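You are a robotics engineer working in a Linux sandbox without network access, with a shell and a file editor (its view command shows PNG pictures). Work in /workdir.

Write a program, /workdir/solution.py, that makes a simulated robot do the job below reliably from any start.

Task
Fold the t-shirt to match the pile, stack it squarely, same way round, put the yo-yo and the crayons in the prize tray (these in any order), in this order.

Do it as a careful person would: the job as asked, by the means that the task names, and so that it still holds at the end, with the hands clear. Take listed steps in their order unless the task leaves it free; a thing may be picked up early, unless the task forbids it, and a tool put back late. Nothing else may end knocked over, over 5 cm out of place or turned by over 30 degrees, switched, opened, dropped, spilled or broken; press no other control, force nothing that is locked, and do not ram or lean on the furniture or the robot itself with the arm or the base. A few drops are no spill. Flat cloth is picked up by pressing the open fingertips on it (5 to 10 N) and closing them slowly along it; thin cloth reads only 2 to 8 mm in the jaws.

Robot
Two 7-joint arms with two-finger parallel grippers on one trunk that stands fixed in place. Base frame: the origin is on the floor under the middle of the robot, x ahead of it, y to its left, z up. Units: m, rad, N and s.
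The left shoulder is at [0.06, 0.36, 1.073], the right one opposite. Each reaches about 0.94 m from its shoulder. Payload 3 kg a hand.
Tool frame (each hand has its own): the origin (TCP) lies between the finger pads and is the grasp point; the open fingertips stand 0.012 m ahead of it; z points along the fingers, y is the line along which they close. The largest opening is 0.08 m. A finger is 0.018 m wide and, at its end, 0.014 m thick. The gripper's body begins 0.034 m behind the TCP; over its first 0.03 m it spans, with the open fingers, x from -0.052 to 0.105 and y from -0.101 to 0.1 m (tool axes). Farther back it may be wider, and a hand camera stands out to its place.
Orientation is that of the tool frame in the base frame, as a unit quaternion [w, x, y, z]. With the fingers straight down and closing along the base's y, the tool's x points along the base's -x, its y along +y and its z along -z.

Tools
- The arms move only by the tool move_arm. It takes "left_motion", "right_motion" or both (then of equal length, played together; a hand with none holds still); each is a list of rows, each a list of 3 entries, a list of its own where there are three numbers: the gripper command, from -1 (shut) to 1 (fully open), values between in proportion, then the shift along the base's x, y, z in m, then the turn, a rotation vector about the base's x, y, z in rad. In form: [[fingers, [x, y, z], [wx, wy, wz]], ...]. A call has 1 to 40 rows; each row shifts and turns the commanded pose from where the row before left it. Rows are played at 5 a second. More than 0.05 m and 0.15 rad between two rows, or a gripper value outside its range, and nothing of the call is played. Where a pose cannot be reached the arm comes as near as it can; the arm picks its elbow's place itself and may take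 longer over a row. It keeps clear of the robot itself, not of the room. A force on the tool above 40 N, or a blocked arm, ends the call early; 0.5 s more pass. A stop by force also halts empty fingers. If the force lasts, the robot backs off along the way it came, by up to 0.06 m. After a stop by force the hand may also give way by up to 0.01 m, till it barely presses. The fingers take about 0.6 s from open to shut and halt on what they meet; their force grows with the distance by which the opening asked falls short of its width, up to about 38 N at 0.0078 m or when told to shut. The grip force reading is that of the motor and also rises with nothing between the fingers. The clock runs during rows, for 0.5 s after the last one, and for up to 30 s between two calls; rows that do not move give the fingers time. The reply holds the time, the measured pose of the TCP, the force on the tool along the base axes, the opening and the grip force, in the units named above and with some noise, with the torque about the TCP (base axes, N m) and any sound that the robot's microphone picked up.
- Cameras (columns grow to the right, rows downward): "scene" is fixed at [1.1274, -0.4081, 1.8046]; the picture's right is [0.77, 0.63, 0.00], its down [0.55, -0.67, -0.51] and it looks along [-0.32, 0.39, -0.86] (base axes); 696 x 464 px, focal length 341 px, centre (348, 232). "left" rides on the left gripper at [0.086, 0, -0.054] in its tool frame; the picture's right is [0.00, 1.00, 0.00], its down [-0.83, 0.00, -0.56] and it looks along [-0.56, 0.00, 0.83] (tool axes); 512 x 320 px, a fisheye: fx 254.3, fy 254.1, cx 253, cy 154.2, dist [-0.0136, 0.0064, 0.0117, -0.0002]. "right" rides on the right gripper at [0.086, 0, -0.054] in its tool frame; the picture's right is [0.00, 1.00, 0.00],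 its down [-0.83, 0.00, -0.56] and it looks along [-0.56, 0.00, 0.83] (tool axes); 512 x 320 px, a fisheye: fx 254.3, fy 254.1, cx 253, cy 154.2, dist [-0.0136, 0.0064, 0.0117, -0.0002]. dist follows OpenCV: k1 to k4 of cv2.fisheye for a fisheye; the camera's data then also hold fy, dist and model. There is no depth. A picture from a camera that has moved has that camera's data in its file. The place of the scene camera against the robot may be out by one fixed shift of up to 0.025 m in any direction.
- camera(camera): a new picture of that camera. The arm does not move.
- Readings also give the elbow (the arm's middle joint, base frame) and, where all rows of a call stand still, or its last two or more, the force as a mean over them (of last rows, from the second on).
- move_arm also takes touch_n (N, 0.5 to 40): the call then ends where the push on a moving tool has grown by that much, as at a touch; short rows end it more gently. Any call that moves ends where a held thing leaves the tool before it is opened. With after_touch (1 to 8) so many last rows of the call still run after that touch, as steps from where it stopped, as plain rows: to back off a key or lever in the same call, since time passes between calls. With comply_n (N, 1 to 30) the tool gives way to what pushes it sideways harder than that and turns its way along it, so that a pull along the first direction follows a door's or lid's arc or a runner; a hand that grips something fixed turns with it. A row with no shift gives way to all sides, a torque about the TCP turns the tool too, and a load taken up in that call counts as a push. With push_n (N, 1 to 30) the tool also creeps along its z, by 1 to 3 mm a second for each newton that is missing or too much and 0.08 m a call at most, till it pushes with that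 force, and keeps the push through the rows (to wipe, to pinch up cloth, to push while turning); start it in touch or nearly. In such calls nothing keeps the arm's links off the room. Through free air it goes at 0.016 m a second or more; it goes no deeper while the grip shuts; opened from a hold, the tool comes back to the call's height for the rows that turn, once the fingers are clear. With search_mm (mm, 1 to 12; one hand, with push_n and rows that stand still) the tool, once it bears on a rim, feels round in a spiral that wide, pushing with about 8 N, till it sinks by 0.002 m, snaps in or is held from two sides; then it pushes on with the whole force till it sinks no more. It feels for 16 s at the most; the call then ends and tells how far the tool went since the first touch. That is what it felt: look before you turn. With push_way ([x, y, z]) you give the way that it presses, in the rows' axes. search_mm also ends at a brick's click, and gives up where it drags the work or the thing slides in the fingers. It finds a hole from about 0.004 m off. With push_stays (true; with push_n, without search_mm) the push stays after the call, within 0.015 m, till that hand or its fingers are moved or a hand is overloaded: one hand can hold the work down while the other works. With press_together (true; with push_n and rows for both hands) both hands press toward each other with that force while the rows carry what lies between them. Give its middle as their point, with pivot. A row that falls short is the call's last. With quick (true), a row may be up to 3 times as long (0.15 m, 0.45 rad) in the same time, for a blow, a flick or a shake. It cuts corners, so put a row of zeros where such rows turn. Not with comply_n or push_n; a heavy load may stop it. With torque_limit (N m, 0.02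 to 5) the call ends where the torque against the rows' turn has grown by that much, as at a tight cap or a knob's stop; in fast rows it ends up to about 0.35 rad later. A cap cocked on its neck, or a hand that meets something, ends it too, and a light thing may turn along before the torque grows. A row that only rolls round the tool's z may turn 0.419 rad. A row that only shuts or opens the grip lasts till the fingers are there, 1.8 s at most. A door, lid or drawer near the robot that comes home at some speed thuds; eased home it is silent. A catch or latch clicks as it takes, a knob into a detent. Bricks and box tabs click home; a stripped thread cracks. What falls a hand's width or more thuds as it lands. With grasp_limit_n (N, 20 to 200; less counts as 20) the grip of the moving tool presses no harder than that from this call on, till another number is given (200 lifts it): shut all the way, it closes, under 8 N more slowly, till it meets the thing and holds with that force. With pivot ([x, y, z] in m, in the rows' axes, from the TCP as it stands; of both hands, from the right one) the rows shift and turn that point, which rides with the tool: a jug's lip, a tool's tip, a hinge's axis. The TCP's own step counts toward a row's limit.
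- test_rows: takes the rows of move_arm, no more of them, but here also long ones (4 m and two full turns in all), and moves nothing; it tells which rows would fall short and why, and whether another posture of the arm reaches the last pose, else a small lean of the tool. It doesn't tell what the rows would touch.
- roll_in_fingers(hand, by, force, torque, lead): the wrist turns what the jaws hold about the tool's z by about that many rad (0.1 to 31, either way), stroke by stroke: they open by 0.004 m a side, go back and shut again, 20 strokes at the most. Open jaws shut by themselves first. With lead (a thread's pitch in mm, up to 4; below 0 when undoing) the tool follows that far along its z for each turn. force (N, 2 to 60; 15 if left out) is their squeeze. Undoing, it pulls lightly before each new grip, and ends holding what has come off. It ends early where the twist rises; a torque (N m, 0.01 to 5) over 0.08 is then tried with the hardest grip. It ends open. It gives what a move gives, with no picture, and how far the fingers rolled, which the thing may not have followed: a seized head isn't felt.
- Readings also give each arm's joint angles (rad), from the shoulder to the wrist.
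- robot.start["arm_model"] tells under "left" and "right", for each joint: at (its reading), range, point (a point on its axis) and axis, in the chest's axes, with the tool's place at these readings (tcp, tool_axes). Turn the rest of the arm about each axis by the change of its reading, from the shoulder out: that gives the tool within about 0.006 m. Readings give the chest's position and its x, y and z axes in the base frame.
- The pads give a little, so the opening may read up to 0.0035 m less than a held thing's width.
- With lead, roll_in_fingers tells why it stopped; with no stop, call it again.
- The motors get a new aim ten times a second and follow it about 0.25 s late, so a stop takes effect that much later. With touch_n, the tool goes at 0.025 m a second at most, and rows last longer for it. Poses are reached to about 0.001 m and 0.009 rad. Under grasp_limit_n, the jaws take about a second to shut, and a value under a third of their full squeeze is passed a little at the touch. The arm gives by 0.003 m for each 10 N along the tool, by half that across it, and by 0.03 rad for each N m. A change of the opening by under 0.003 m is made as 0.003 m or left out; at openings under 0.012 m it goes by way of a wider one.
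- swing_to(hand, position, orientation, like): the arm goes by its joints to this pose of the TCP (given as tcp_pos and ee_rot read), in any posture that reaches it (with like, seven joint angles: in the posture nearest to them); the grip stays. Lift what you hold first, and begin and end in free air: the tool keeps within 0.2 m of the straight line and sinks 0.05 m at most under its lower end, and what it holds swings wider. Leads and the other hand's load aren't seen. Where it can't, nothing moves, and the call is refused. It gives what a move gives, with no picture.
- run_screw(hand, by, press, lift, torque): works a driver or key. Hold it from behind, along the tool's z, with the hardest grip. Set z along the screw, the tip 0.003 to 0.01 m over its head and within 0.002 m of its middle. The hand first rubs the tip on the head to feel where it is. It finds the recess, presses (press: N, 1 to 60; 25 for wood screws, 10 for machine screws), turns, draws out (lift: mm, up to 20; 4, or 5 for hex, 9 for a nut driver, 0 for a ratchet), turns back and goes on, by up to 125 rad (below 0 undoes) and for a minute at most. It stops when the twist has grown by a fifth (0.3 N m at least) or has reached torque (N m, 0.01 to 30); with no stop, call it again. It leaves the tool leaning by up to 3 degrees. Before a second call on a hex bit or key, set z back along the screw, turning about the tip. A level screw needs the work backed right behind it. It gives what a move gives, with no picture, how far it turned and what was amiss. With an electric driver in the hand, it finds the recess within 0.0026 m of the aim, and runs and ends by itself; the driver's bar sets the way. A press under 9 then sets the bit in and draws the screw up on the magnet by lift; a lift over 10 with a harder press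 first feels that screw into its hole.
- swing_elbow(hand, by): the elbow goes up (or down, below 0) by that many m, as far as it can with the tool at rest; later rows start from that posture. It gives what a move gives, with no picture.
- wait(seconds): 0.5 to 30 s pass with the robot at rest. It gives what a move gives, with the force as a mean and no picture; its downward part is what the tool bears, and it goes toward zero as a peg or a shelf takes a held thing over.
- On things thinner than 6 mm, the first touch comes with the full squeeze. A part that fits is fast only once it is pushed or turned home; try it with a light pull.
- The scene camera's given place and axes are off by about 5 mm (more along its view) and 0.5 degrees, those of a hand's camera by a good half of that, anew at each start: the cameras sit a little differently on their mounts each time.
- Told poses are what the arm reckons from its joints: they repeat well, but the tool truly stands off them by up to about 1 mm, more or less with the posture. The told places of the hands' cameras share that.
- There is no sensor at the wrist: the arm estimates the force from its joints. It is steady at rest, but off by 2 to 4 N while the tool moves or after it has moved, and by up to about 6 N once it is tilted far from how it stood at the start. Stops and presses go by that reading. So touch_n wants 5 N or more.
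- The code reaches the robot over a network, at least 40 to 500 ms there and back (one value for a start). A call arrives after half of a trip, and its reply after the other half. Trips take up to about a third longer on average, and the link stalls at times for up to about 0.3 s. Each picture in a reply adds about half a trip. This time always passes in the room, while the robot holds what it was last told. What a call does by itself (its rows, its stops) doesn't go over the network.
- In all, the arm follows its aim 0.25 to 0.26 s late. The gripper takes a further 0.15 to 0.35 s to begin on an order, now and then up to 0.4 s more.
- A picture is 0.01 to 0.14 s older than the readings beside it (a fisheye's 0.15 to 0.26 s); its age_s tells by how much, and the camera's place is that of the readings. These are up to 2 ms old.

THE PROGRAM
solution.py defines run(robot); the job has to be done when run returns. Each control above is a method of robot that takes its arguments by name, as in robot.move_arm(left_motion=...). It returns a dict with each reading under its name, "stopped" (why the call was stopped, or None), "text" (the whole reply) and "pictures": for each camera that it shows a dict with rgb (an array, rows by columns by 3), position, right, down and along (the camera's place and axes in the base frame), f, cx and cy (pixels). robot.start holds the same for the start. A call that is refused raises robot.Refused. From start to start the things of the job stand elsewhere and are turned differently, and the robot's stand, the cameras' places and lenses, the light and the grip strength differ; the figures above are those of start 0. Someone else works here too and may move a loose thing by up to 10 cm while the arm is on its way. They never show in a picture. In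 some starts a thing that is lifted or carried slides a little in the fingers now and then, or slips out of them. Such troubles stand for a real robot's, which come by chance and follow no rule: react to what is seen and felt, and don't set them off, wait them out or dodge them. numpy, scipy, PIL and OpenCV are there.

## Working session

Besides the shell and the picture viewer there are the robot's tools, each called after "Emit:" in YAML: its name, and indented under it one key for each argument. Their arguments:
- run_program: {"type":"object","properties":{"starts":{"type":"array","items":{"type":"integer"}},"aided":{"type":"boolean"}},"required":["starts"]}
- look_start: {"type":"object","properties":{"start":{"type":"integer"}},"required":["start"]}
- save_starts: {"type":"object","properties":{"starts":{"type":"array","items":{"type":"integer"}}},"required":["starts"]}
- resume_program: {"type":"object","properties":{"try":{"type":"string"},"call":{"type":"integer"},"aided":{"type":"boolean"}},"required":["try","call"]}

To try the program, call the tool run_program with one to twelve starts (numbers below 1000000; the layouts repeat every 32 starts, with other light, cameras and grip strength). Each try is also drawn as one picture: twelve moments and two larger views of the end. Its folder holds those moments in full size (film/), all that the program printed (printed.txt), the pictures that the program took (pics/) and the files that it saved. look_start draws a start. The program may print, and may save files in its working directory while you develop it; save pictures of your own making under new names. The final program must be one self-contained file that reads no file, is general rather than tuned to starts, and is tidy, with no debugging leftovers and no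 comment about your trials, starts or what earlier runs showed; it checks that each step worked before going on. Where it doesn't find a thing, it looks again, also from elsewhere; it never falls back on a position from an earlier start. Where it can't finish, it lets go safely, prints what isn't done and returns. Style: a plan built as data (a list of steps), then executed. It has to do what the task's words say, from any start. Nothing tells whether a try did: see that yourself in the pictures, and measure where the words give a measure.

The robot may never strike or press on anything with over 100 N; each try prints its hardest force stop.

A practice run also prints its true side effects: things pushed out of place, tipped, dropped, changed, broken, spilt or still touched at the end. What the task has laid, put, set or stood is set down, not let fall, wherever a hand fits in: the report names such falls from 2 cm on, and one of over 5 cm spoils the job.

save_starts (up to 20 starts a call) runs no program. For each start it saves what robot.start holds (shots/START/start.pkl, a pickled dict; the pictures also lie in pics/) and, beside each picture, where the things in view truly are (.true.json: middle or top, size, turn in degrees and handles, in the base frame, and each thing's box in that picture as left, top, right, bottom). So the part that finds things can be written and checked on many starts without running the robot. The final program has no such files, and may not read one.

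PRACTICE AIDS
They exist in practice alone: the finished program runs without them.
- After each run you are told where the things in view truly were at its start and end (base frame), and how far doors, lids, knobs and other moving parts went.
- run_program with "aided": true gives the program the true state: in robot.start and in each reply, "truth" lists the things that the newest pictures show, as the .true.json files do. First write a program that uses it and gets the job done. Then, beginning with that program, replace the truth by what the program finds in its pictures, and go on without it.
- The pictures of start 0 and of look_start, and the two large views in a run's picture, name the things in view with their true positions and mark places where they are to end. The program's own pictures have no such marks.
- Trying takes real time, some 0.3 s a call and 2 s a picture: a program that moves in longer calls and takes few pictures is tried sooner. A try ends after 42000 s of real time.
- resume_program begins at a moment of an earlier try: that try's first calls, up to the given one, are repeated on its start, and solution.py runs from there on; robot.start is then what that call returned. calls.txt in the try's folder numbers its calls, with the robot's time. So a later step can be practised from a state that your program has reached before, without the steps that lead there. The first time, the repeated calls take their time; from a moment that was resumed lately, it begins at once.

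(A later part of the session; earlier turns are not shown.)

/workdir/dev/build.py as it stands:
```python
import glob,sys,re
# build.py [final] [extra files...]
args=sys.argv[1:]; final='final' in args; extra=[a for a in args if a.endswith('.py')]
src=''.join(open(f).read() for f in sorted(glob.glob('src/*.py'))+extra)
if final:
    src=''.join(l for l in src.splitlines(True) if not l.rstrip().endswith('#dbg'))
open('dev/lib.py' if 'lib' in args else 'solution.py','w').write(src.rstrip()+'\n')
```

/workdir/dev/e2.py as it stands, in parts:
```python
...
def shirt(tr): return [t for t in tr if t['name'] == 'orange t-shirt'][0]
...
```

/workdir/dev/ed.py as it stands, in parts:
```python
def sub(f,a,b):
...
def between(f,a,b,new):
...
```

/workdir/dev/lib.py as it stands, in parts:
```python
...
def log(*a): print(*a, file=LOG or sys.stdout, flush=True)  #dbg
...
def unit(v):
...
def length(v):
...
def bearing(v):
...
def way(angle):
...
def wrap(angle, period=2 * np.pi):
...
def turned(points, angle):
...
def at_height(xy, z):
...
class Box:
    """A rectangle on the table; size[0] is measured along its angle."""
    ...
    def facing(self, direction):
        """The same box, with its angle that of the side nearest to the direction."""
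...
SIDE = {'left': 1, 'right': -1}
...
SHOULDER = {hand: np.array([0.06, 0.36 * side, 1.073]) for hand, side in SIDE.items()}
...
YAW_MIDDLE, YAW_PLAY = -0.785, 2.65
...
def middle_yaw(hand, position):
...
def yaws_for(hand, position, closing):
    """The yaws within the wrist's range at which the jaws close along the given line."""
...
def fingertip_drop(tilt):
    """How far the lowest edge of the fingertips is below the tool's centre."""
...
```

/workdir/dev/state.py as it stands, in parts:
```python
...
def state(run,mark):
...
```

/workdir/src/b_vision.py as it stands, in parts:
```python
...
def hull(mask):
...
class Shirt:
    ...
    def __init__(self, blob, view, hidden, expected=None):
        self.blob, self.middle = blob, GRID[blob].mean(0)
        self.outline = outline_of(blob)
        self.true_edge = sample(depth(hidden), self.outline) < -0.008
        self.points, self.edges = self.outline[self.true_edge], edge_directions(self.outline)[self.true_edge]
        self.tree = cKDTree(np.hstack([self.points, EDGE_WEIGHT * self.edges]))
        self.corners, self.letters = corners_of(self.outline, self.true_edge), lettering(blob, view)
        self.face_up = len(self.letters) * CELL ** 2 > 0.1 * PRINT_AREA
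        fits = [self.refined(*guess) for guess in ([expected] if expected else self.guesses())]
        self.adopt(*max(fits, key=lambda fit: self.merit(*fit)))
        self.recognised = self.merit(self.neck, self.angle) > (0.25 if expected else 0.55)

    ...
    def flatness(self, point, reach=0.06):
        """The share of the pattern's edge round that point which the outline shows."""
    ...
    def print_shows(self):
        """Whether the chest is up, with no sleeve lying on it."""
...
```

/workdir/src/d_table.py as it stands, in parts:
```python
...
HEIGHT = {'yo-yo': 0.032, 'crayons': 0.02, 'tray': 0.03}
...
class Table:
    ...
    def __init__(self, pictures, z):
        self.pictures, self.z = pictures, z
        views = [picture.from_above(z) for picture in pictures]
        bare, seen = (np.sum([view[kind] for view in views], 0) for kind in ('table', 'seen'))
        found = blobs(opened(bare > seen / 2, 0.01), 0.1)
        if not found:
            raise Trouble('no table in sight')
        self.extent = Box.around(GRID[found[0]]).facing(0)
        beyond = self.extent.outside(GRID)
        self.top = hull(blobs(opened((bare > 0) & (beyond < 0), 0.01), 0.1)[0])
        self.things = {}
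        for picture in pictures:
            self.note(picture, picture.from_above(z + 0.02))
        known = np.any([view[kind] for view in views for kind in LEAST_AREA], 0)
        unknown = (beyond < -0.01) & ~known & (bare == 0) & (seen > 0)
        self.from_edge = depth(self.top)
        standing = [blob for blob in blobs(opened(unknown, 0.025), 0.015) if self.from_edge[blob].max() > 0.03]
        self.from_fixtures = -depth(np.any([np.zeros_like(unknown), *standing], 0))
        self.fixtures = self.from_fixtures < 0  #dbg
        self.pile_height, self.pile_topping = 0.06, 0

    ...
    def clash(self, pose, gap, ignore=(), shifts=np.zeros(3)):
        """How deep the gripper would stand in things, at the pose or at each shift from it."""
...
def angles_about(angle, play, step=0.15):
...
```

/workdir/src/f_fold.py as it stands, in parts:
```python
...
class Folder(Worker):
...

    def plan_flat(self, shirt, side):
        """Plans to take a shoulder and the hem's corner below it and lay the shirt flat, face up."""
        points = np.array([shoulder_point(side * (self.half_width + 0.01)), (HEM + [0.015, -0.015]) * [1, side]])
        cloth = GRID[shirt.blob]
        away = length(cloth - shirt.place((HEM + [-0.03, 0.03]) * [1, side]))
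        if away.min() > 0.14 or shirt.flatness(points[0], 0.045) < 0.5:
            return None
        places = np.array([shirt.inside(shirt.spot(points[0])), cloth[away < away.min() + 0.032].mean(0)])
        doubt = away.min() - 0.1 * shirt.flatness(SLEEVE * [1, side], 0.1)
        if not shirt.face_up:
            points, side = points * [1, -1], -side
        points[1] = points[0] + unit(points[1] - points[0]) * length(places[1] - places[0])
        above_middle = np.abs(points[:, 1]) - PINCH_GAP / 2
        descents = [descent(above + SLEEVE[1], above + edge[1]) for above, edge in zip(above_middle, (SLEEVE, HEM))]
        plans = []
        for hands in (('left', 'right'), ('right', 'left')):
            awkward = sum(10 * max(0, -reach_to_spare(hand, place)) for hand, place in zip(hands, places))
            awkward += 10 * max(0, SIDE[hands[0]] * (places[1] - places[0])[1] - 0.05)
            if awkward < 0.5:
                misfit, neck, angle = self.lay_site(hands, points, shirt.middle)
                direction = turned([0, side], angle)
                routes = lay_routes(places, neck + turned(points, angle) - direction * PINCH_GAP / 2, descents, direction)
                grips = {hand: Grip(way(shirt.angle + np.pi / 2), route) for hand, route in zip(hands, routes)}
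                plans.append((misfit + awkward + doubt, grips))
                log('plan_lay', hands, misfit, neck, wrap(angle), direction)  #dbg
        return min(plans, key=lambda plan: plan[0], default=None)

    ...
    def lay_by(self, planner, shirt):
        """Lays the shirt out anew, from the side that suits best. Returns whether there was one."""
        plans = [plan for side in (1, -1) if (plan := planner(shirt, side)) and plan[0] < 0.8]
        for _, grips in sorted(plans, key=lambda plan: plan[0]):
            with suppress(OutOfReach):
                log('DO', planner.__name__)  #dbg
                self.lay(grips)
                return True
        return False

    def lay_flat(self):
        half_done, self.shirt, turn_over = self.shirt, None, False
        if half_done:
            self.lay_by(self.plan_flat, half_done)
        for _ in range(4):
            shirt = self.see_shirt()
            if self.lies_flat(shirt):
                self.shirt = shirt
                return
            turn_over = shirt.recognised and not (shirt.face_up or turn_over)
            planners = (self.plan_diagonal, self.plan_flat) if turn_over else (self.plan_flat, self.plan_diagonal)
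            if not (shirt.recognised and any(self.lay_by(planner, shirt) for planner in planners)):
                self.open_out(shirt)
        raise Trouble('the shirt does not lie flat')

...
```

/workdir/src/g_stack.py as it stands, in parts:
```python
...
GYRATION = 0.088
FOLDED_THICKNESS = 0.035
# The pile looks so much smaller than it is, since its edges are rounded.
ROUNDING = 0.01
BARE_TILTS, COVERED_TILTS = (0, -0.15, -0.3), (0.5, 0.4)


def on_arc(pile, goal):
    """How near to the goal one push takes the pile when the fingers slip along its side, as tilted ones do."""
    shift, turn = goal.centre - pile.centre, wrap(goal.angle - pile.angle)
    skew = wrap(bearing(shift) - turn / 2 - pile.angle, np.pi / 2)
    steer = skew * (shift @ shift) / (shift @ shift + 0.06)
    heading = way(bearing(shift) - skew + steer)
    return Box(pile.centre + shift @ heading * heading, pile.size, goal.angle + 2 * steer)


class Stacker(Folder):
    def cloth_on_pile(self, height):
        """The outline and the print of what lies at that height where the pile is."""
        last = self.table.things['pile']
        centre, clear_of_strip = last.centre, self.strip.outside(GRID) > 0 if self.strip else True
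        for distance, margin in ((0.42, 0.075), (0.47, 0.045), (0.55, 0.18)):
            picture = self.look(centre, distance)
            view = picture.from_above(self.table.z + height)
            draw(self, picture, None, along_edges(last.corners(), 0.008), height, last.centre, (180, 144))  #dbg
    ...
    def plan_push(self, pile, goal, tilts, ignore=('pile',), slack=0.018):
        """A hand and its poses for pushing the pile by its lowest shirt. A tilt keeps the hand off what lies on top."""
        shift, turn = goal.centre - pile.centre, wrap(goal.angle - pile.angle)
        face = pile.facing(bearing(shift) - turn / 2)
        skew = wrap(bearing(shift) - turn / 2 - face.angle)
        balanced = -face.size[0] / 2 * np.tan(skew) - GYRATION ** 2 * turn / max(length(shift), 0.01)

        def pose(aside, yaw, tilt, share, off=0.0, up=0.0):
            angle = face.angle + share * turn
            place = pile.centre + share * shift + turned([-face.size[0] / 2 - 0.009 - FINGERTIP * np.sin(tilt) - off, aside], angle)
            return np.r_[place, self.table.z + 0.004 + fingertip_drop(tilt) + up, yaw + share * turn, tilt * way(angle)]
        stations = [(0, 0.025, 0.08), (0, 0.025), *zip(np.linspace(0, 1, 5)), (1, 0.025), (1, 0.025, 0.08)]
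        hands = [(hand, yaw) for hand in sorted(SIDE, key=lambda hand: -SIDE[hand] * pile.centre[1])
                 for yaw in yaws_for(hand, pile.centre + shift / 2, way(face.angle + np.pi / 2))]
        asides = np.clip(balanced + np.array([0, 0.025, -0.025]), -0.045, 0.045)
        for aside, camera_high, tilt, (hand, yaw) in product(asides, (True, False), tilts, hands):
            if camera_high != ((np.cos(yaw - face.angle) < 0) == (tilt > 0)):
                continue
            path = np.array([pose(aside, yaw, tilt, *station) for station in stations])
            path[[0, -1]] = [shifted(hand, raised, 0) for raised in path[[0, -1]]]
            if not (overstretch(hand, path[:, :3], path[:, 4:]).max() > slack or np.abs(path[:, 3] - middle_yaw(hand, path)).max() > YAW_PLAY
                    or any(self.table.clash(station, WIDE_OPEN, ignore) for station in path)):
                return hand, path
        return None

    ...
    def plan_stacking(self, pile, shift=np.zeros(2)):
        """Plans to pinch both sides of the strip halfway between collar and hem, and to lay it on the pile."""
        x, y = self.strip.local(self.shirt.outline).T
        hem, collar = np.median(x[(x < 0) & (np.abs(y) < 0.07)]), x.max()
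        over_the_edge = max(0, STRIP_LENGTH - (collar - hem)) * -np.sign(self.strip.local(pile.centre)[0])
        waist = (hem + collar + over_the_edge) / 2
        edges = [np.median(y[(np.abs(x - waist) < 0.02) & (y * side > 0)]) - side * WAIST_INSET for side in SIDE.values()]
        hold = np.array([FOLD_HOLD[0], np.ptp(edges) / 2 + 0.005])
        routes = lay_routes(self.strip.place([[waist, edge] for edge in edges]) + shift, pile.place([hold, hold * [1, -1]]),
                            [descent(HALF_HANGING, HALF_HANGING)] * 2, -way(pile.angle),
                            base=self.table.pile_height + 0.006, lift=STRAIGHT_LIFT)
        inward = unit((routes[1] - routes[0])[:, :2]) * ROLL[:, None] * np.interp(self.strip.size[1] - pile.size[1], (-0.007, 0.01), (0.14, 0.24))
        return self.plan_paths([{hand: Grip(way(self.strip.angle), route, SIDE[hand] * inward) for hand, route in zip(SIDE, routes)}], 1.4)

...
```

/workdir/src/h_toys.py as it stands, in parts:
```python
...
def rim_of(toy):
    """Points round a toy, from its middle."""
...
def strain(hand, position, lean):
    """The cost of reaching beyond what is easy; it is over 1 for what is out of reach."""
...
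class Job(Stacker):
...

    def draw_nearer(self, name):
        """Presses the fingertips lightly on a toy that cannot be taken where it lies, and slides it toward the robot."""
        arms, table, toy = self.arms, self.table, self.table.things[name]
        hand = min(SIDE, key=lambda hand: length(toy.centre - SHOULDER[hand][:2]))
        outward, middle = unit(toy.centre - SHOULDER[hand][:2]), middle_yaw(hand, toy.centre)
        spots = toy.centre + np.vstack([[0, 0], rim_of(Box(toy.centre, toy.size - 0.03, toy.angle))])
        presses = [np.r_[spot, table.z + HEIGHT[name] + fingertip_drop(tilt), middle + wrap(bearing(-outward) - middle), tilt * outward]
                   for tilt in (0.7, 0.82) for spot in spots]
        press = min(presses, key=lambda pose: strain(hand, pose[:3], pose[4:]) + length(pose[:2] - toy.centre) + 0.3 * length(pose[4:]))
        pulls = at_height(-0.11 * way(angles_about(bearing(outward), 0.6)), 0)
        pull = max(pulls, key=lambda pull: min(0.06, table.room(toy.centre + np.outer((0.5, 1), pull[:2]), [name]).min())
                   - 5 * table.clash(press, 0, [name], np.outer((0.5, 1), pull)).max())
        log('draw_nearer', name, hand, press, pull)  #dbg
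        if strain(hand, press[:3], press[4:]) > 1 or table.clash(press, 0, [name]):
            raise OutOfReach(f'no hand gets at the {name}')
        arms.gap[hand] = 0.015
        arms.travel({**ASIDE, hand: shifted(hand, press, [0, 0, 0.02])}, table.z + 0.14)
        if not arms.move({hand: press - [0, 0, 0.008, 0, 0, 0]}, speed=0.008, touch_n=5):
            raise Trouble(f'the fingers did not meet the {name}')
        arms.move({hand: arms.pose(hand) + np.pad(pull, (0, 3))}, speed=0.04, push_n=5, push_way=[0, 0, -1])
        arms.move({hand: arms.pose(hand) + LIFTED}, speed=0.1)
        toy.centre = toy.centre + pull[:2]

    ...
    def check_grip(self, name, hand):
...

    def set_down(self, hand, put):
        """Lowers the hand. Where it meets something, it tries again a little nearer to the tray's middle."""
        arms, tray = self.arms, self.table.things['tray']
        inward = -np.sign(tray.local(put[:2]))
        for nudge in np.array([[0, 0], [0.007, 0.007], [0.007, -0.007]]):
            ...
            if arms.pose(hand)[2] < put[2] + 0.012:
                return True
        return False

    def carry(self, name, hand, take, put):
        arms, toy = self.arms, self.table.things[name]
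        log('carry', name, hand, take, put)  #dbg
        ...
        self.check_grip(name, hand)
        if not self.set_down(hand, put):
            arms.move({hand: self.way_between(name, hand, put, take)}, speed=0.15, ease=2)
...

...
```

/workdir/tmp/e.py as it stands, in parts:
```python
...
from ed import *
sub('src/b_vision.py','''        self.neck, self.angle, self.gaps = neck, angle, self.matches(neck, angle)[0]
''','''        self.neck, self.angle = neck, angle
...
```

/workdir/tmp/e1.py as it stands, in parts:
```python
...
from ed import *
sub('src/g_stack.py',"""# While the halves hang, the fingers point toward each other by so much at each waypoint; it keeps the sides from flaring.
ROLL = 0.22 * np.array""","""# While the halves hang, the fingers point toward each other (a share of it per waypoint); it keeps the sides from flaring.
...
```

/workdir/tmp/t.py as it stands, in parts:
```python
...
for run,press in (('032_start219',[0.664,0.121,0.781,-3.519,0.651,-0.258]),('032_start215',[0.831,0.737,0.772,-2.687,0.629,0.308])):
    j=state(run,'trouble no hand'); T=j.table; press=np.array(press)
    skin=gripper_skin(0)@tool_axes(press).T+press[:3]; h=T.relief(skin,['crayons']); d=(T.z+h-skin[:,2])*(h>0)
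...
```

```bash
cd /workdir && cat dev/state.py dev/t_push.py; python3 dev/t_push.py 031; python3 dev/t_push.py 032; python3 dev/t_push.py 026 2>/dev/null | head -40; ls runs | tail -50
```

```text
"""rebuilds the planner's state at the first log line that starts with `mark`"""
import pickle,glob,re,os,sys
sys.path.insert(0,'/workdir/dev')
import lib
from lib import *
from fake import Fake
def state(run,mark):
    d='/workdir/runs/'+run; t=open(d+'/log.txt').read(); t=t[:t.index('\n'+mark)]
    os.chdir('/workdir'); job=Job(Fake(int(run.split('start')[1])%32 if not os.path.exists('shots/'+run.split('start')[1]) else int(run.split('start')[1]))); os.chdir('/workdir/tmp')
    ev=lambda s:eval(s,{'Box':Box,'array':np.array,'np':np}); P=lambda n:Picture(pickle.load(open(f'{d}/{n}.pkl','rb')))
    names=re.findall(r'p\d\d\d_\w+',t[:t.index('STEP feel')])
    z=float(re.search(r'table z (\S+)',t)[1]); job.table=Table([P(n) for n in names],z if os.environ.get('Z') is None else float(re.search(r'survey (\S+)',t)[1])); job.table.z=z; job.table.pile_height=.041
    for n,b in re.findall(r'found (\S+) (Box.*)',t): job.table.things[n]=ev(b)
    for n,b in re.findall(r'^carry (\S+) \w+ \[.*\] \[(.*)\]',t,re.M): job.table.things[n].centre=np.array(b.split()[:2],float)
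    piles=[ev(b) for b in re.findall(r'^pile (Box.*)',t,re.M)]; job.home=piles[0]; job.table.things['pile']=piles[-1]; job.half_width=job.home.size[1]/2-.003
    job.berth=ev(re.search(r'^berth (.*)',t,re.M)[1])
    if m:=re.search(r'(p\d\d\d_\w+)[^\n]*\n   strip (Box.*\)\)) widths',t):
        job.shirt=job.shirt_in(P(m[1])); job.strip=ev(m[2])
    job.P=P; job.last=re.findall(r'p\d\d\d_\w+',t)[-1]
    return job
import sys,glob,re,pickle,os
sys.path.insert(0,'/workdir/dev')
from lib import *
ev=lambda s:eval(s,{'Box':Box,'array':np.array,'np':np}); A=lambda s:np.array(s.split(),float)
for d in sorted(glob.glob('/workdir/runs/%s_*'%sys.argv[1])):
    L=open(d+'/log.txt').read().split('\n'); pile=home=None; push=None
    for l in L:
        new=None
        if l.startswith('pile Box'): new=ev(l[5:]); home=home or new
        if m:=re.match(r'final \[([^\]]*)\] (\S+) size',l): new=Box(home.centre+A(m[1]),home.size,home.angle+float(m[2]))
        if m:=re.match(r'push (\w+) \[(.*)\] \[(.*)\]',l): push=(m[1],A(m[2]),A(m[3]))
        if push and ' push_pile' in l and len(push)==3: push+=(A(re.search(r'[lr] \[([^\]]*)\]',l)[1]),A(re.search(r'F\[([^\]]*)\]',l)[1].replace(',',' ')))
        if new:
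            if push and len(push)>3:
                h,a,b,e,F=push; e=b; f=pile.facing(bearing((b-a)[:2])); turn=e[3]-a[3]; goal=e[:2]+turned(pile.centre-a[:2],turn); mid=f.angle+turn/2
                s=turned(goal-pile.centre,-mid); r=turned(new.centre-pile.centre,-mid)
                print(d[14:].ljust(13),h[0],'tilt %5.2f cam %s'%(a[4:]@way(f.angle),'behind' if np.cos(a[3]-f.angle)>0 else 'ahead '),'aside %6.3f'%f.local(a[:2])[1],'plan',s,'%5.2f'%turn,'got',r,'%5.2f'%(new.angle-pile.angle))
            pile=new; push=None
031_start212  r tilt  0.00 cam behind aside -0.036 plan [0.101 0.014]  0.30 got [0.112 0.012]  0.31
031_start212  r tilt  0.50 cam ahead  aside  0.020 plan [ 0.112 -0.   ] -0.27 got [ 0.105 -0.004] -0.32
031_start213  r tilt  0.00 cam behind aside  0.002 plan [ 0.121 -0.013]  0.15 got [ 0.126 -0.003]  0.21
031_start213  r tilt  0.50 cam ahead  aside  0.014 plan [ 0.125 -0.   ] -0.24 got [ 0.122 -0.004] -0.28
031_start214  r tilt  0.00 cam behind aside  0.000 plan [0.16 0.  ]  0.00 got [0.166 0.003]  0.06
031_start214  r tilt  0.50 cam ahead  aside  0.003 plan [0.166 0.   ] -0.07 got [ 0.16  -0.002] -0.12
031_start216  r tilt  0.00 cam behind aside -0.024 plan [0.209 0.015]  0.45 got [0.217 0.015]  0.49
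031_start216  r tilt  0.50 cam ahead  aside  0.015 plan [ 0.218 -0.   ] -0.45 got [ 0.209 -0.008] -0.49
031_start217  r tilt  0.00 cam behind aside -0.015 plan [ 0.12  -0.006]  0.30 got [ 0.123 -0.001]  0.32
031_start217  r tilt  0.50 cam ahead  aside  0.020 plan [0.123 0.   ] -0.33 got [ 0.119 -0.002] -0.38
031_start218  r tilt  0.00 cam behind aside -0.002 plan [ 0.08  -0.009]  0.15 got [ 0.086 -0.   ]  0.20
031_start218  l tilt  0.50 cam behind aside  0.019 plan [0.085 0.   ] -0.21 got [ 0.076 -0.003] -0.26
031_start219  r tilt  0.00 cam behind aside -0.018 plan [0.208 0.024]  0.15 got [0.215 0.02 ]  0.21
031_start219  r tilt  0.50 cam ahead  aside  0.006 plan [ 0.215 -0.   ] -0.15 got [ 0.214 -0.005] -0.17
031_start221  r tilt  0.00 cam behind aside -0.017 plan [ 0.101 -0.006]  0.30 got [ 0.107 -0.001]  0.31
031_start221  r tilt  0.50 cam ahead  aside  0.023 plan [0.107 0.001] -0.32 got [ 0.1   -0.008] -0.37
031_start222  r tilt  0.00 cam behind aside  0.006 plan [ 0.081 -0.015]  0.15 got [ 0.087 -0.005]  0.23
031_start222  r tilt  0.50 cam ahead  aside  0.022 plan [ 0.088 -0.   ] -0.25 got [ 0.081 -0.004] -0.30
031_start223  r tilt  0.00 cam behind aside  0.002 plan [ 0.204 -0.014]  0.15 got [ 0.205 -0.007]  0.21
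031_start223  r tilt  0.50 cam ahead  aside  0.010 plan [ 0.206 -0.   ] -0.26 got [ 0.204 -0.005] -0.31
032_start202  r tilt  0.00 cam behind aside -0.024 plan [0.208 0.015]  0.45 got [0.217 0.014]  0.49
032_start202  r tilt  0.50 cam ahead  aside  0.016 plan [0.217 0.   ] -0.44 got [ 0.21  -0.005] -0.47
032_start212  r tilt  0.00 cam behind aside -0.018 plan [ 0.1   -0.005]  0.30 got [ 0.107 -0.003]  0.35
032_start212  r tilt  0.50 cam ahead  aside  0.024 plan [ 0.11 -0.  ] -0.34 got [ 0.104 -0.002] -0.39
032_start214  r tilt  0.00 cam behind aside  0.002 plan [ 0.16  -0.003]  0.00 got [0.164 0.002]  0.05
032_start214  r tilt  0.50 cam ahead  aside  0.002 plan [0.164 0.   ] -0.05 got [ 0.158 -0.003] -0.11
032_start216  r tilt  0.00 cam behind aside -0.023 plan [0.208 0.014]  0.45 got [0.217 0.015]  0.48
032_start216  r tilt  0.50 cam ahead  aside  0.015 plan [0.218 0.001] -0.44 got [ 0.208 -0.003] -0.46
032_start219  r tilt  0.00 cam behind aside -0.018 plan [0.208 0.025]  0.15 got [0.216 0.021]  0.20
032_start219  r tilt  0.50 cam ahead  aside  0.006 plan [ 0.216 -0.001] -0.14 got [ 0.21  -0.005] -0.19
032_start223  r tilt  0.00 cam behind aside -0.001 plan [ 0.204 -0.009]  0.15 got [ 0.203 -0.005]  0.23
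032_start223  r tilt  0.50 cam ahead  aside  0.010 plan [0.204 0.   ] -0.28 got [ 0.203 -0.002] -0.30
032_start316  r tilt  0.00 cam behind aside -0.011 plan [ 0.1   -0.001]  0.15 got [0.107 0.002]  0.20
032_start316  r tilt  0.50 cam ahead  aside  0.014 plan [ 0.107 -0.   ] -0.20 got [ 0.1   -0.008] -0.27
032_start336  r tilt  0.00 cam behind aside  0.010 plan [ 0.398 -0.042]  0.00 got [ 0.404 -0.037]  0.08
032_start336  r tilt  0.50 cam ahead  aside  0.005 plan [ 0.406 -0.001] -0.27 got [ 0.403 -0.003] -0.30
032_start360  r tilt -0.15 cam behind aside  0.018 plan [ 0.477 -0.082]  0.00 got [ 0.486 -0.067]  0.08
032_start360  r tilt  0.50 cam ahead  aside  0.006 plan [0.491 0.   ] -0.36 got [ 0.483 -0.022] -0.39
026_start200  r tilt  0.00 cam behind aside  0.010 plan [ 0.184 -0.017]  0.00 got [ 0.187 -0.009]  0.08
026_start200  r tilt  0.50 cam ahead  aside  0.005 plan [0.187 0.001] -0.14 got [ 0.183 -0.002] -0.18
026_start201  r tilt  0.00 cam behind aside  0.001 plan [ 0.141 -0.003]  0.00 got [0.147 0.003]  0.07
026_start201  r tilt  0.50 cam ahead  aside  0.005 plan [ 0.148 -0.   ] -0.07 got [ 0.139 -0.002] -0.12
026_start203  r tilt  0.00 cam behind aside -0.040 plan [0.123 0.025]  0.30 got [0.132 0.027]  0.31
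026_start203  r tilt  0.50 cam ahead  aside  0.013 plan [0.133 0.   ] -0.22 got [ 0.127 -0.004] -0.26
026_start204  r tilt  0.00 cam behind aside -0.036 plan [0.16  0.022]  0.45 got [0.167 0.018]  0.46
026_start204  r tilt  0.50 cam ahead  aside  0.018 plan [ 0.167 -0.   ] -0.39 got [ 0.162 -0.003] -0.43
026_start205  r tilt  0.00 cam behind aside -0.032 plan [0.06  0.008]  0.15 got [0.06  0.008]  0.18
026_start205  r tilt  0.50 cam ahead  aside  0.021 plan [0.06 0.  ] -0.16 got [0.062 0.   ] -0.19
026_start206  r tilt  0.00 cam behind aside -0.028 plan [0.061 0.016]  0.00 got [0.067 0.011]  0.04
026_start206  r tilt  0.50 cam ahead  aside  0.004 plan [ 0.067 -0.   ] -0.02 got [ 0.062 -0.001] -0.07
026_start209  r tilt  0.00 cam behind aside -0.012 plan [ 0.221 -0.006]  0.45 got [0.222 0.001]  0.50
026_start209  r tilt  0.50 cam ahead  aside  0.018 plan [0.221 0.   ] -0.52 got [ 0.221 -0.   ] -0.56
026_start210  r tilt  0.00 cam behind aside  0.000 plan [0.14 0.  ]  0.00 got [0.147 0.006]  0.08
026_start210  r tilt  0.50 cam ahead  aside  0.004 plan [ 0.147 -0.   ] -0.08 got [ 0.135 -0.001] -0.10
026_start211  r tilt  0.00 cam behind aside -0.013 plan [0.089 0.011]  0.00 got [0.091 0.011]  0.05
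026_start211  r tilt  0.50 cam ahead  aside  0.003 plan [ 0.091 -0.001] -0.03 got [ 0.09  -0.003] -0.07
024_start56
024_start9
025_start0
025_start107
025_start16
025_start2
025_start21
025_start31
025_start33
025_start4
025_start40
025_start46
025_start59
025_start6
026_start200
026_start201
026_start202
026_start203
026_start204
026_start205
026_start206
026_start207
026_start208
026_start209
026_start210
026_start211
031_start212
031_start213
031_start214
031_start215
031_start216
031_start217
031_start218
031_start219
031_start220
031_start221
031_start222
031_start223
032_start202
032_start212
032_start214
032_start215
032_start216
032_start217
032_start219
032_start220
032_start223
032_start316
032_start336
032_start360
```

```bash
cd /workdir && cp -r src old/src_032 && cat > tmp/ed1.py <<'EOF'
import sys; sys.path.insert(0,'/workdir/dev')
from ed import *
# 1 draw_nearer
between('src/h_toys.py',"        outward, middle = unit(toy.centre - SHOULDER[hand][:2]), middle_yaw","        pull = max(pulls",
'''        outward, middle = bearing(toy.centre - SHOULDER[hand][:2]), middle_yaw(hand, toy.centre)
        spots = toy.centre + np.vstack([[0, 0], rim_of(Box(toy.centre, toy.size - 0.03, toy.angle))])

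        def cost(pose):
            barred = table.clash(pose, 0, [name]) > 0 or abs(pose[3] - middle) > YAW_PLAY
            return strain(hand, pose[:3], pose[4:]) + 10 * barred + length(pose[:2] - toy.centre) + 0.1 * length(pose[4:] - 0.7 * way(outward))
        press = min((np.r_[spot, table.z + HEIGHT[name] + fingertip_drop(tilt), middle + wrap(angle + np.pi - middle), tilt * way(angle)]
                     for spot, tilt, angle in product(spots, (0.55, 0.7, 0.82), angles_about(outward, 0.6))), key=cost)
        pulls = at_height(-0.11 * way(angles_about(outward, 0.6)), 0)
''')
sub('src/h_toys.py',"        if strain(hand, press[:3], press[4:]) > 1 or table.clash(press, 0, [name]):\n","        if cost(press) > 1:\n")
# 2 set_down
sub('src/h_toys.py',"def set_down(self, hand, put):","def set_down(self, name, hand, put):")
sub('src/h_toys.py',"                return True\n        return False\n\n    def carry","                return True\n            self.check_grip(name, hand)\n        return False\n\n    def carry")
sub('src/h_toys.py',"self.set_down(hand, put)","self.set_down(name, hand, put)")
# 3 hull
sub('src/d_table.py',"standing = [blob for blob in","standing = [hull(blob) for blob in")
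# 4 recovery
sub('src/b_vision.py',"> (0.25 if expected else 0.55)","> (0.25 if expected else 0.4 if self.print_shows() else 0.55)")
sub('src/f_fold.py',"def plan_flat(self, shirt, side):","def plan_flat(self, shirt, side, least_flatness=0.5):")
sub('src/f_fold.py',"shirt.flatness(points[0], 0.045) < 0.5:","shirt.flatness(points[0], 0.045) < least_flatness:")
sub('src/f_fold.py',"self.lay_by(self.plan_flat, half_done)","self.lay_by(partial(self.plan_flat, least_flatness=0), half_done)")
sub('src/f_fold.py',"log('DO', planner.__name__)","log('DO', getattr(planner, '__name__', 'plan_flat (again)'))")
# 5 waist
sub('src/g_stack.py',"waist = (hem + collar + over_the_edge) / 2","waist = (hem + collar + over_the_edge) / 2 + 0.003")
# 6 pile
between('src/g_stack.py',"def on_arc(pile, goal):","class Stacker",
'''def steered(pile, goal):
    """How near to the goal one push takes the pile when the fingers slip along its side, as tilted ones do."""
    shift, turn = goal.centre - pile.centre, wrap(goal.angle - pile.angle)
    skew = wrap(bearing(shift) - turn / 2 - pile.angle, np.pi / 2)
    heading = way(bearing(shift) - skew * 0.04 / (shift @ shift + 0.04))
    return Box(pile.centre + shift @ heading * heading, pile.size, goal.angle)


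''')
sub('src/g_stack.py',"on_arc(","steered(")
between('src/g_stack.py','''        """A hand and its poses for pushing the pile''',"        asides = np.clip",
'''        """A hand and its poses for pushing the pile by its lowest shirt.

        A tilt keeps the hand off what lies on top; the pile is then brought sideways by a swerve."""
        shift, turn = goal.centre - pile.centre, wrap(goal.angle - pile.angle)
        face = pile.facing(bearing(shift) - turn / 2)
        skew = wrap(bearing(shift) - turn / 2 - face.angle)
        swerve = skew * (tilts == COVERED_TILTS)
        balanced = -face.size[0] / 2 * np.tan(skew - swerve) - GYRATION ** 2 * turn / max(length(shift), 0.01)

        def pose(aside, yaw, tilt, share, off=0.0, up=0.0):
            bend = swerve * share * (1 - share)
            angle = face.angle + share * turn + 6 * bend
            centre = pile.centre + share * shift + bend * (2 * share - 1) * turned(shift, np.pi / 2)
            place = centre + turned([-face.size[0] / 2 - 0.009 - off * (1 + tilt / 2), aside], angle)
            return np.r_[place, self.table.z + 0.004 + fingertip_drop(tilt) + up, yaw + angle - face.angle, tilt * way(angle)]
        stations = [(0, 0.025, 0.08), (0, 0.025), *zip(np.linspace(0, 1, 7)), (1, 0.025), (1, 0.025, 0.08)]
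        edge = way(face.angle + np.pi / 2 - PILE_TAPER * np.sin(face.angle - pile.angle))
        hands = [(hand, yaw) for hand in sorted(SIDE, key=lambda hand: -SIDE[hand] * pile.centre[1])
                 for yaw in yaws_for(hand, pile.centre + shift / 2, edge)]
''')
sub('src/g_stack.py','''# The pile looks so much smaller than it is, since its edges are rounded.
ROUNDING = 0.01
''','''# The pile looks so much smaller than it is, since its edges are rounded, and its sides run together at this angle.
ROUNDING, PILE_TAPER = 0.01, 0.045
''')
EOF
python3 tmp/ed1.py && python3 dev/build.py lib && cat > tmp/t1.py <<'EOF'
import sys; sys.path.insert(0,'/workdir/dev')
from state import *
for run in ('032_start219','031_start219','032_start215','031_start215'):
    t=open('/workdir/runs/'+run+'/log.txt').read()
    for mark in ('trouble no hand','draw_nearer','trouble the crayons'):
        if '\n'+mark in t:
            job=state(run,mark); print(run,mark,job.table.things['crayons'])
            try: job.draw_nearer('crayons')
            except Exception as e: print('EXC',repr(e))
            break
EOF
OMP_NUM_THREADS=1 python3 tmp/t1.py 2>&1 | cut -c1-220
```

```text
032_start219 trouble no hand Box(centre=array([0.664, 0.121]), size=array([0.095, 0.044]), angle=np.float64(1.8157750060567805))
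draw_nearer crayons left [ 0.664  0.121  0.781 -3.518  0.762 -0.302] [-0.102  0.04   0.   ]
  1 travel     t=7.3 r=1 l [ 0.664  0.121  0.801 -3.518  0.762 -0.302] F[0.0, 0.0, 0.0] w15.0 q[ 0.3 -0.1  0.1  2.3  0.   0.9  0.3] r [ 0.42 -0.58  1.25 -0.   -0.2   0.  ] F[0.0, 0.0, 0.0] w79.9 q[ 0.2 -0.1  0.1  2.3  0.
EXC ValueError('call stack is not deep enough')
031_start219 trouble the crayons Box(centre=array([0.664, 0.121]), size=array([0.095, 0.044]), angle=np.float64(1.8045395288918997))
draw_nearer crayons left [ 0.664  0.121  0.781 -3.518  0.651 -0.258] [-0.102  0.04   0.   ]
  1 travel     t=7.1 r=1 l [ 0.664  0.121  0.801 -3.518  0.651 -0.258] F[0.0, 0.0, 0.0] w15.0 q[ 0.3 -0.1  0.1  2.3  0.   0.9  0.3] r [ 0.42 -0.58  1.25 -0.   -0.2   0.  ] F[0.0, 0.0, 0.0] w79.9 q[ 0.2 -0.1  0.1  2.3  0.
EXC ValueError('call stack is not deep enough')
032_start215 trouble no hand Box(centre=array([0.831, 0.737]), size=array([0.101, 0.048]), angle=np.float64(2.9304993203135346))
draw_nearer crayons left [ 0.829  0.728  0.772 -2.687  0.629  0.307] [-0.099 -0.048  0.   ]
  1 travel     t=5.9 r=1 l [ 0.829  0.728  0.792 -2.687  0.629  0.307] F[0.0, 0.0, 0.0] w15.0 q[ 0.  -0.9 -0.3  2.8 -0.2  1.3 -0.1] r [ 0.42 -0.58  1.25 -0.   -0.2   0.  ] F[0.0, 0.0, 0.0] w80.0 q[ 0.8 -0.   0.1  2.1  0.
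EXC ValueError('call stack is not deep enough')
031_start215 draw_nearer Box(centre=array([0.831, 0.738]), size=array([0.101, 0.048]), angle=np.float64(2.9441971562223026))
draw_nearer crayons left [ 0.829  0.729  0.772 -2.686  0.629  0.308] [-0.099 -0.048  0.   ]
  1 travel     t=5.9 r=1 l [ 0.829  0.729  0.792 -2.686  0.629  0.308] F[0.0, 0.0, 0.0] w15.0 q[ 0.  -0.9 -0.3  2.8 -0.2  1.3 -0.1] r [ 0.42 -0.58  1.25 -0.   -0.2   0.  ] F[0.0, 0.0, 0.0] w80.0 q[ 0.8 -0.   0.1  2.1  0.
EXC ValueError('call stack is not deep enough')
```

```bash
cd /workdir && python3 dev/build.py final && wc solution.py && python3 -m pyflakes solution.py 2>&1 | head; awk 'length>130' solution.py | wc -l; awk 'length>140' solution.py | wc -l; cat > dev/unused.py <<'EOF'
import ast,re,collections
s=open('/workdir/solution.py').read(); t=ast.parse(s)
words=collections.Counter(re.findall(r'[A-Za-z_]\w*',s))
names=set()
for n in ast.walk(t):
    if isinstance(n,(ast.FunctionDef,ast.ClassDef)): names.add(n.name)
    if isinstance(n,ast.Name) and isinstance(n.ctx,ast.Store): names.add(n.id)
    if isinstance(n,ast.Attribute) and isinstance(n.ctx,ast.Store): names.add(n.attr)
    if isinstance(n,ast.alias): names.add(n.name.split('.')[-1])
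    if isinstance(n,ast.arg): names.add(n.arg)
print('once:',[n for n in names if words[n]<2])
for f in ast.walk(t):
    if isinstance(f,ast.FunctionDef):
        st={n.id for n in ast.walk(f) if isinstance(n,ast.Name) and isinstance(n.ctx,ast.Store)}|{a.arg for a in f.args.args}
        ld={n.id for n in ast.walk(f) if isinstance(n,ast.Name) and isinstance(n.ctx,ast.Load)}
        if u:=st-ld-{'_','self'}: print(f.name,u)
EOF
python3 dev/unused.py; cat dev/t_fake.py; cat dev/fin.py; ls runs/032_start360 runs/032_start360/pics | head -80
```

```text
 1646 10783 92257 solution.py
python3.13: No module named pyflakes
26
7
once: ['CUFF', 'ARMPIT', 'numpy']
plan_drawing_out {'misfit'}
plan_spread {'misfit'}
on_table {'rim'}
import sys,os,time,io,contextlib,traceback
sys.path.insert(0,'/workdir/dev')
import lib
from lib import *
from fake import Fake
from multiprocessing import Pool
REAL=lib.attempt; from pickle import dump as pickle_dump
def one(st):
    os.chdir('/workdir'); r=Fake(st); d='tmp/f_start%d'%st; os.makedirs(d,exist_ok=True); os.chdir(d); t=time.time(); lib.LOG=open('log.txt','w'); out=io.StringIO()
    for f in os.listdir('.'):
        if f!='log.txt': os.remove(f)
    if len(sys.argv)>4: lib.pickle=type('P',(),{'dump':staticmethod(lambda *a:0)})
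    from plot import plot
    def attempt(job,action,real=REAL):
        ok=real(job,action)
        if job.table and 'pile' in job.table.things and not os.path.exists('plot.png') and (not ok or action is Job.fetch_pile):
            plot(job,str(st)); job.arms.robot.Refused; pickle_dump(job,open('job.pkl','wb'))
            if os.environ.get('STOP'): raise SystemExit
        return ok
    lib.attempt=attempt
    try:
        with contextlib.redirect_stdout(out): run(r)
    except SystemExit: pass
    except Exception: out.write(traceback.format_exc()[-700:])
    ok=[r.th['tray'].outside(r.th[n].centre)<-.02 for n in TOYS]; e=r.th['pile'].local(r.xy)
    return '%d %.0fs sim%.0f %s toys%s off%s %s'%(st,time.time()-t,r.d['clock'],' '.join(r.events),sum(ok),np.round((e.max(0)+e.min(0))/2,3),out.getvalue().strip().replace('\n','|'))
if __name__=='__main__':
    S=sorted(map(int,os.listdir('/workdir/shots'))) if sys.argv[1]=='all' else list(map(int,sys.argv[1:]))
    if sys.argv[1]=='all': sys.argv+=[0]*4
    cv2.setNumThreads(1)
    with Pool(2) as p:
        for l in p.imap(one,S): print(l,flush=True)
"""fin.py batch [starts]: the stacked shirt from above, in the pile's axes (white box = pile)"""
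import sys,glob,re,pickle
sys.path.insert(0,'/workdir/dev')
from lib import *
ims=[]
for d in ([f'/workdir/runs/{sys.argv[1]}_start{s}' for s in sys.argv[2:]] or sorted(glob.glob(f'/workdir/runs/{sys.argv[1]}_start*'))):
    t=open(d+'/log.txt').read()
    for m in re.finditer(r'^final.*out/edge',t,re.M):
        b=t[:m.start()]; n=re.findall(r'p\d\d\d_\w+',b)[-1]; z=float(re.search(r'table z (\S+)',t)[1])
        pile=eval(re.findall(r'^pile (.*)',b,re.M)[-1],{'Box':Box,'array':np.array,'np':np})
        p=Picture(pickle.load(open(f'{d}/{n}.pkl','rb'))); g=np.linspace(.15,-.15,330)
        pts=pile.place(np.stack(np.meshgrid(g,g,indexing='ij'),-1))
        im=cv2.remap(np.ascontiguousarray(p.rgb[...,::-1]),*p.pixels(at_height(pts,z+.06)),cv2.INTER_CUBIC)
        h=np.int32(pile.size[::-1]/2*1100); cv2.rectangle(im,tuple((165-h).tolist()),tuple((165+h).tolist()),(255,255,255),1)
        cv2.putText(im,d.split('start')[1],(2,12),0,.45,(0,255,255)); ims.append(im)
c=min(4,len(ims)); ims+=[0*ims[0]]*(-len(ims)%c); cv2.imwrite('/workdir/tmp/m.png',np.vstack([np.hstack(ims[i:i+c]) for i in range(0,len(ims),c)]))
runs/032_start360:
calls.txt
film
film.png
log.txt
o005.png
o006.png
o008.png
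o010.png
o011.png
o012.png
o014.png
o016.png
o018.png
o020.png
o022.png
o023.png
o024.png
o025.png
o027.png
o029.png
o031.png
o032.png
o034.png
o035.png
o036.png
o038.png
o039.png
o041.png
o042.png
o043.png
o044.png
o046.png
o047.png
o049.png
o050.png
o051.png
o052.png
o053.png
p001_left.pkl
p001_left.png
p002_right.pkl
p002_right.png
p003_right.pkl
p003_right.png
p004_right.pkl
p004_right.png
p005_right.pkl
p005_right.png
p006_right.pkl
p006_right.png
p007_right.pkl
p007_right.png
p008_right.pkl
p008_right.png
p009_right.pkl
p009_right.png
p010_right.pkl
p010_right.png
p011_right.pkl
p011_right.png
p012_right.pkl
p012_right.png
p014_left.pkl
p014_left.png
p016_right.pkl
p016_right.png
p018_right.pkl
p018_right.png
p020_right.pkl
p020_right.png
p022_right.pkl
p022_right.png
p023_right.pkl
p023_right.png
p024_right.pkl
p024_right.png
p025_right.pkl
p025_right.png
p027_right.pkl
```

```bash
cd /workdir && (OMP_NUM_THREADS=1 python3 dev/t_fake.py 0 2 40 107 202 316 336 360 2>&1 | tail -20 | cut -c1-200)
```

```text
0 22s sim699 diag flat side strip turned yl17 yr29 toys1 off[0.015 0.005] Trouble: the fingers did not meet the crayons|Trouble: the fingers did not meet the crayons|Trouble: the fingers did not meet 
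2 23s sim387 cr17 yr17 diag flat side strip one turned cr21 yr21 toys2 off[0.013 0.005] All done.
40 27s sim426 cr17 yr17 diag flat side strip one!edge turned cr17 cr29 yr21 toys2 off[0.014 0.004] Trouble: the shirt does not lie neatly|Trouble: the cloth is out of reach|Trouble: the shirt does not
107 28s sim430 yr17 cl17 cr17 diag flat side strip turned cr17 cr21 yr21 toys2 off[0.014 0.004] All done.
202 25s sim992 one diag flat side strip turned toys0 off[0.014 0.005] Trouble: the fingers did not meet the crayons|Trouble: the fingers did not meet the crayons|Trouble: the fingers did not meet the 
316 29s sim370 cl17 yr17 diag flat side strip turned cr21 yr21 toys2 off[0.014 0.003] All done.
336 26s sim391 cr17 yr17 diag flat!leaf side strip one!edge turned cr21 yr21 toys2 off[0.014 0.005] All done.
360 21s sim404 cr17 yr17 diag flat side strip one!edge turned cr21 yr21 toys2 off[0.014 0.005] All done.
```

```bash
cd /workdir && grep -E "^(0|202|40) " tmp/all.txt | cut -c1-200; grep -vE "^ *[0-9]+ " tmp/f_start0/log.txt | cut -c1-230 | head -60; python3 dev/mont.py tmp/m.png 1 2 tmp/f_start0/plot.png tmp/f_start202/plot.png
```

```text
0 21s sim435 diag flat side strip turned cl17 cr29 yl17 yr37 toys1 off[0.016 0.005] All done.
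40 22s sim420 cr17 yr17 diag flat side strip one!edge turned cr17 cr29 yr21 toys2 off[0.016 0.005] All done.
202 23s sim463 one diag flat side strip turned cl17 cr37 yl17 yr29 toys2 off[0.015 0.005] All done.
STEP find the things on the table
survey 0.7450000000000002 {'yo-yo': Box(centre=array([0.943, 0.224]), size=array([0.07 , 0.052]), angle=np.float64(3.141592653589793)), 'crayons': Box(centre=array([0.937, 0.379]), size=array([0.098, 0.058]), angle=np.float64(1.73
STEP feel the height of the table
table z 0.74
STEP measure the pile
pile Box(centre=array([ 0.672, -0.382]), size=array([0.253, 0.223]), angle=np.float64(-0.1168941297268482))
berth Box(centre=array([ 0.652, -0.202]), size=array([0.253, 0.223]), angle=np.float64(0.33310587027315175))
STEP move the toys out of the way
   found crayons Box(centre=array([0.944, 0.381]), size=array([0.097, 0.056]), angle=np.float64(1.7257930678963216))
park crayons Box(centre=array([0.66 , 0.214]), size=array([0.473, 0.528]), angle=np.float64(4.562388980384689)) None
   found yo-yo Box(centre=array([0.944, 0.224]), size=array([0.073, 0.052]), angle=np.float64(3.141592653589793))
park yo-yo Box(centre=array([0.66 , 0.214]), size=array([0.473, 0.528]), angle=np.float64(4.562388980384689)) (np.float64(0.25043105588397524), 'left', array([ 0.929,  0.224,  0.758, -3.142,  0.7  ,  0.   ]), array([ 0.817,  0.445
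   found crayons Box(centre=array([0.943, 0.381]), size=array([0.097, 0.055]), angle=np.float64(1.7196862730692017))
park crayons Box(centre=array([0.66 , 0.214]), size=array([0.473, 0.528]), angle=np.float64(4.562388980384689)) None
   found yo-yo Box(centre=array([0.945, 0.224]), size=array([0.07 , 0.052]), angle=np.float64(3.141592653589793))
park yo-yo Box(centre=array([0.66 , 0.214]), size=array([0.473, 0.528]), angle=np.float64(4.562388980384689)) (np.float64(0.255645123927888), 'left', array([ 0.931,  0.224,  0.758, -3.142,  0.7  ,  0.   ]), array([ 0.817,  0.446, 
   found crayons Box(centre=array([0.944, 0.382]), size=array([0.097, 0.056]), angle=np.float64(1.727398188374826))
park crayons Box(centre=array([0.66 , 0.214]), size=array([0.473, 0.528]), angle=np.float64(4.562388980384689)) None
   found yo-yo Box(centre=array([0.944, 0.224]), size=array([0.073, 0.052]), angle=np.float64(3.141592653589793))
park yo-yo Box(centre=array([0.66 , 0.214]), size=array([0.473, 0.528]), angle=np.float64(4.562388980384689)) (np.float64(0.25043105588397524), 'left', array([ 0.929,  0.224,  0.758, -3.142,  0.7  ,  0.   ]), array([ 0.817,  0.445
STEP lay the shirt flat
   flat? False -0.022283095627432914 0.0 0.0 [np.float64(1.0), np.float64(0.0)]
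draw_out right [0.595 0.262] 0.05689403119965564 [ 0.865 -0.255] 5.312388980384689
   path cost [(np.float64(0.59), 0.59)]
spread 0.4951227296229019 0.022925706407864996 [0.85  0.105] 0.0
   path cost [(np.float64(0.47), 0.16, 0.31)]
   taut [np.float64(0.014), np.float64(0.014)]
   flat? True -0.13560316669254846 0.0 1.0 [np.float64(0.8048780487804879), np.float64(1.0)]
plan_lay ('right', 'left') 0.21806030988004788 [ 0.625 -0.015] -1.720796326794897 [-0.989  0.149]
DO plan_flat
   path cost [(np.float64(1.56), 0.09, 1.47)]
   taut [np.float64(0.014), np.float64(0.014)]
   flat? True 0.08469239519611227 1.0 1.0 [np.float64(1.0), np.float64(0.0)]
STEP fold its sides under
fold_under 1 True 0.003943805180605581 [-0.047  0.108 -0.449  0.097]
   path cost [(np.float64(0.12), 0.11, 0.01)]
   excess -0.01992713851995633
fold_under -1 False 0.0 [-0.043 -0.121 -0.45  -0.113]
   path cost [(np.float64(0.12), 0.11, 0.01)]
STEP see that they are even
   strip Box(centre=array([0.669, 0.195]), size=array([0.47 , 0.208]), angle=np.float64(-1.7422129898012344)) widths [np.float64(0.194), np.float64(0.198), np.float64(0.202), np.float64(0.204), np.float64(0.208)] print [ 0.253 -0.
STEP slide the pile to where both hands reach it
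   path cost [(np.float64(1.17), 0.46, 0.42)]
berth Box(centre=array([ 0.652, -0.222]), size=array([0.253, 0.223]), angle=np.float64(0.33310587027315175)) [0. 0.] [np.float64(0.35), np.float64(0.43), np.float64(0.52), np.float64(0.57), np.float64(0.47), np.float64(0.54), np.f
push right [ 0.682 -0.504  0.756  1.409  0.     0.   ] [ 0.714 -0.328  0.756  1.859 -0.     0.   ]
pile Box(centre=array([ 0.657, -0.226]), size=array([0.252, 0.221]), angle=np.float64(0.3217608925059605))
   path cost [(np.float64(1.16), 0.46, 0.42)]
STEP fold the shirt in half onto the pile
STEP see that it lies neatly
final [0.252 0.221] [-0.119 -0.103] [0.119 0.106] size [0.238 0.209] out/edge/mid/turn [0.001 0.007 0.001 0.003] widths [0.207 0.208 0.206]
STEP slide the pile back
push right [ 0.64  -0.106  0.758  1.938  0.158 -0.474] [ 0.708 -0.266  0.758  1.499 -0.058 -0.497]
final [ 0.006 -0.005] -0.002435530002350292 size [0.238 0.209]
STEP put the crayons in the tray
   found tray Box(centre=array([ 0.966, -0.322]), size=array([0.18 , 0.136]), angle=np.float64(1.0146300205421277))
   found crayons Box(centre=array([0.944, 0.381]), size=array([0.096, 0.056]), angle=np.float64(1.7257930678963216))
plan None
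draw_nearer crayons left [ 0.929  0.39   0.774 -3.118  0.7    0.017] [-0.11  -0.003  0.   ]
trouble the fingers did not meet the crayons
STEP put the crayons in the tray
```

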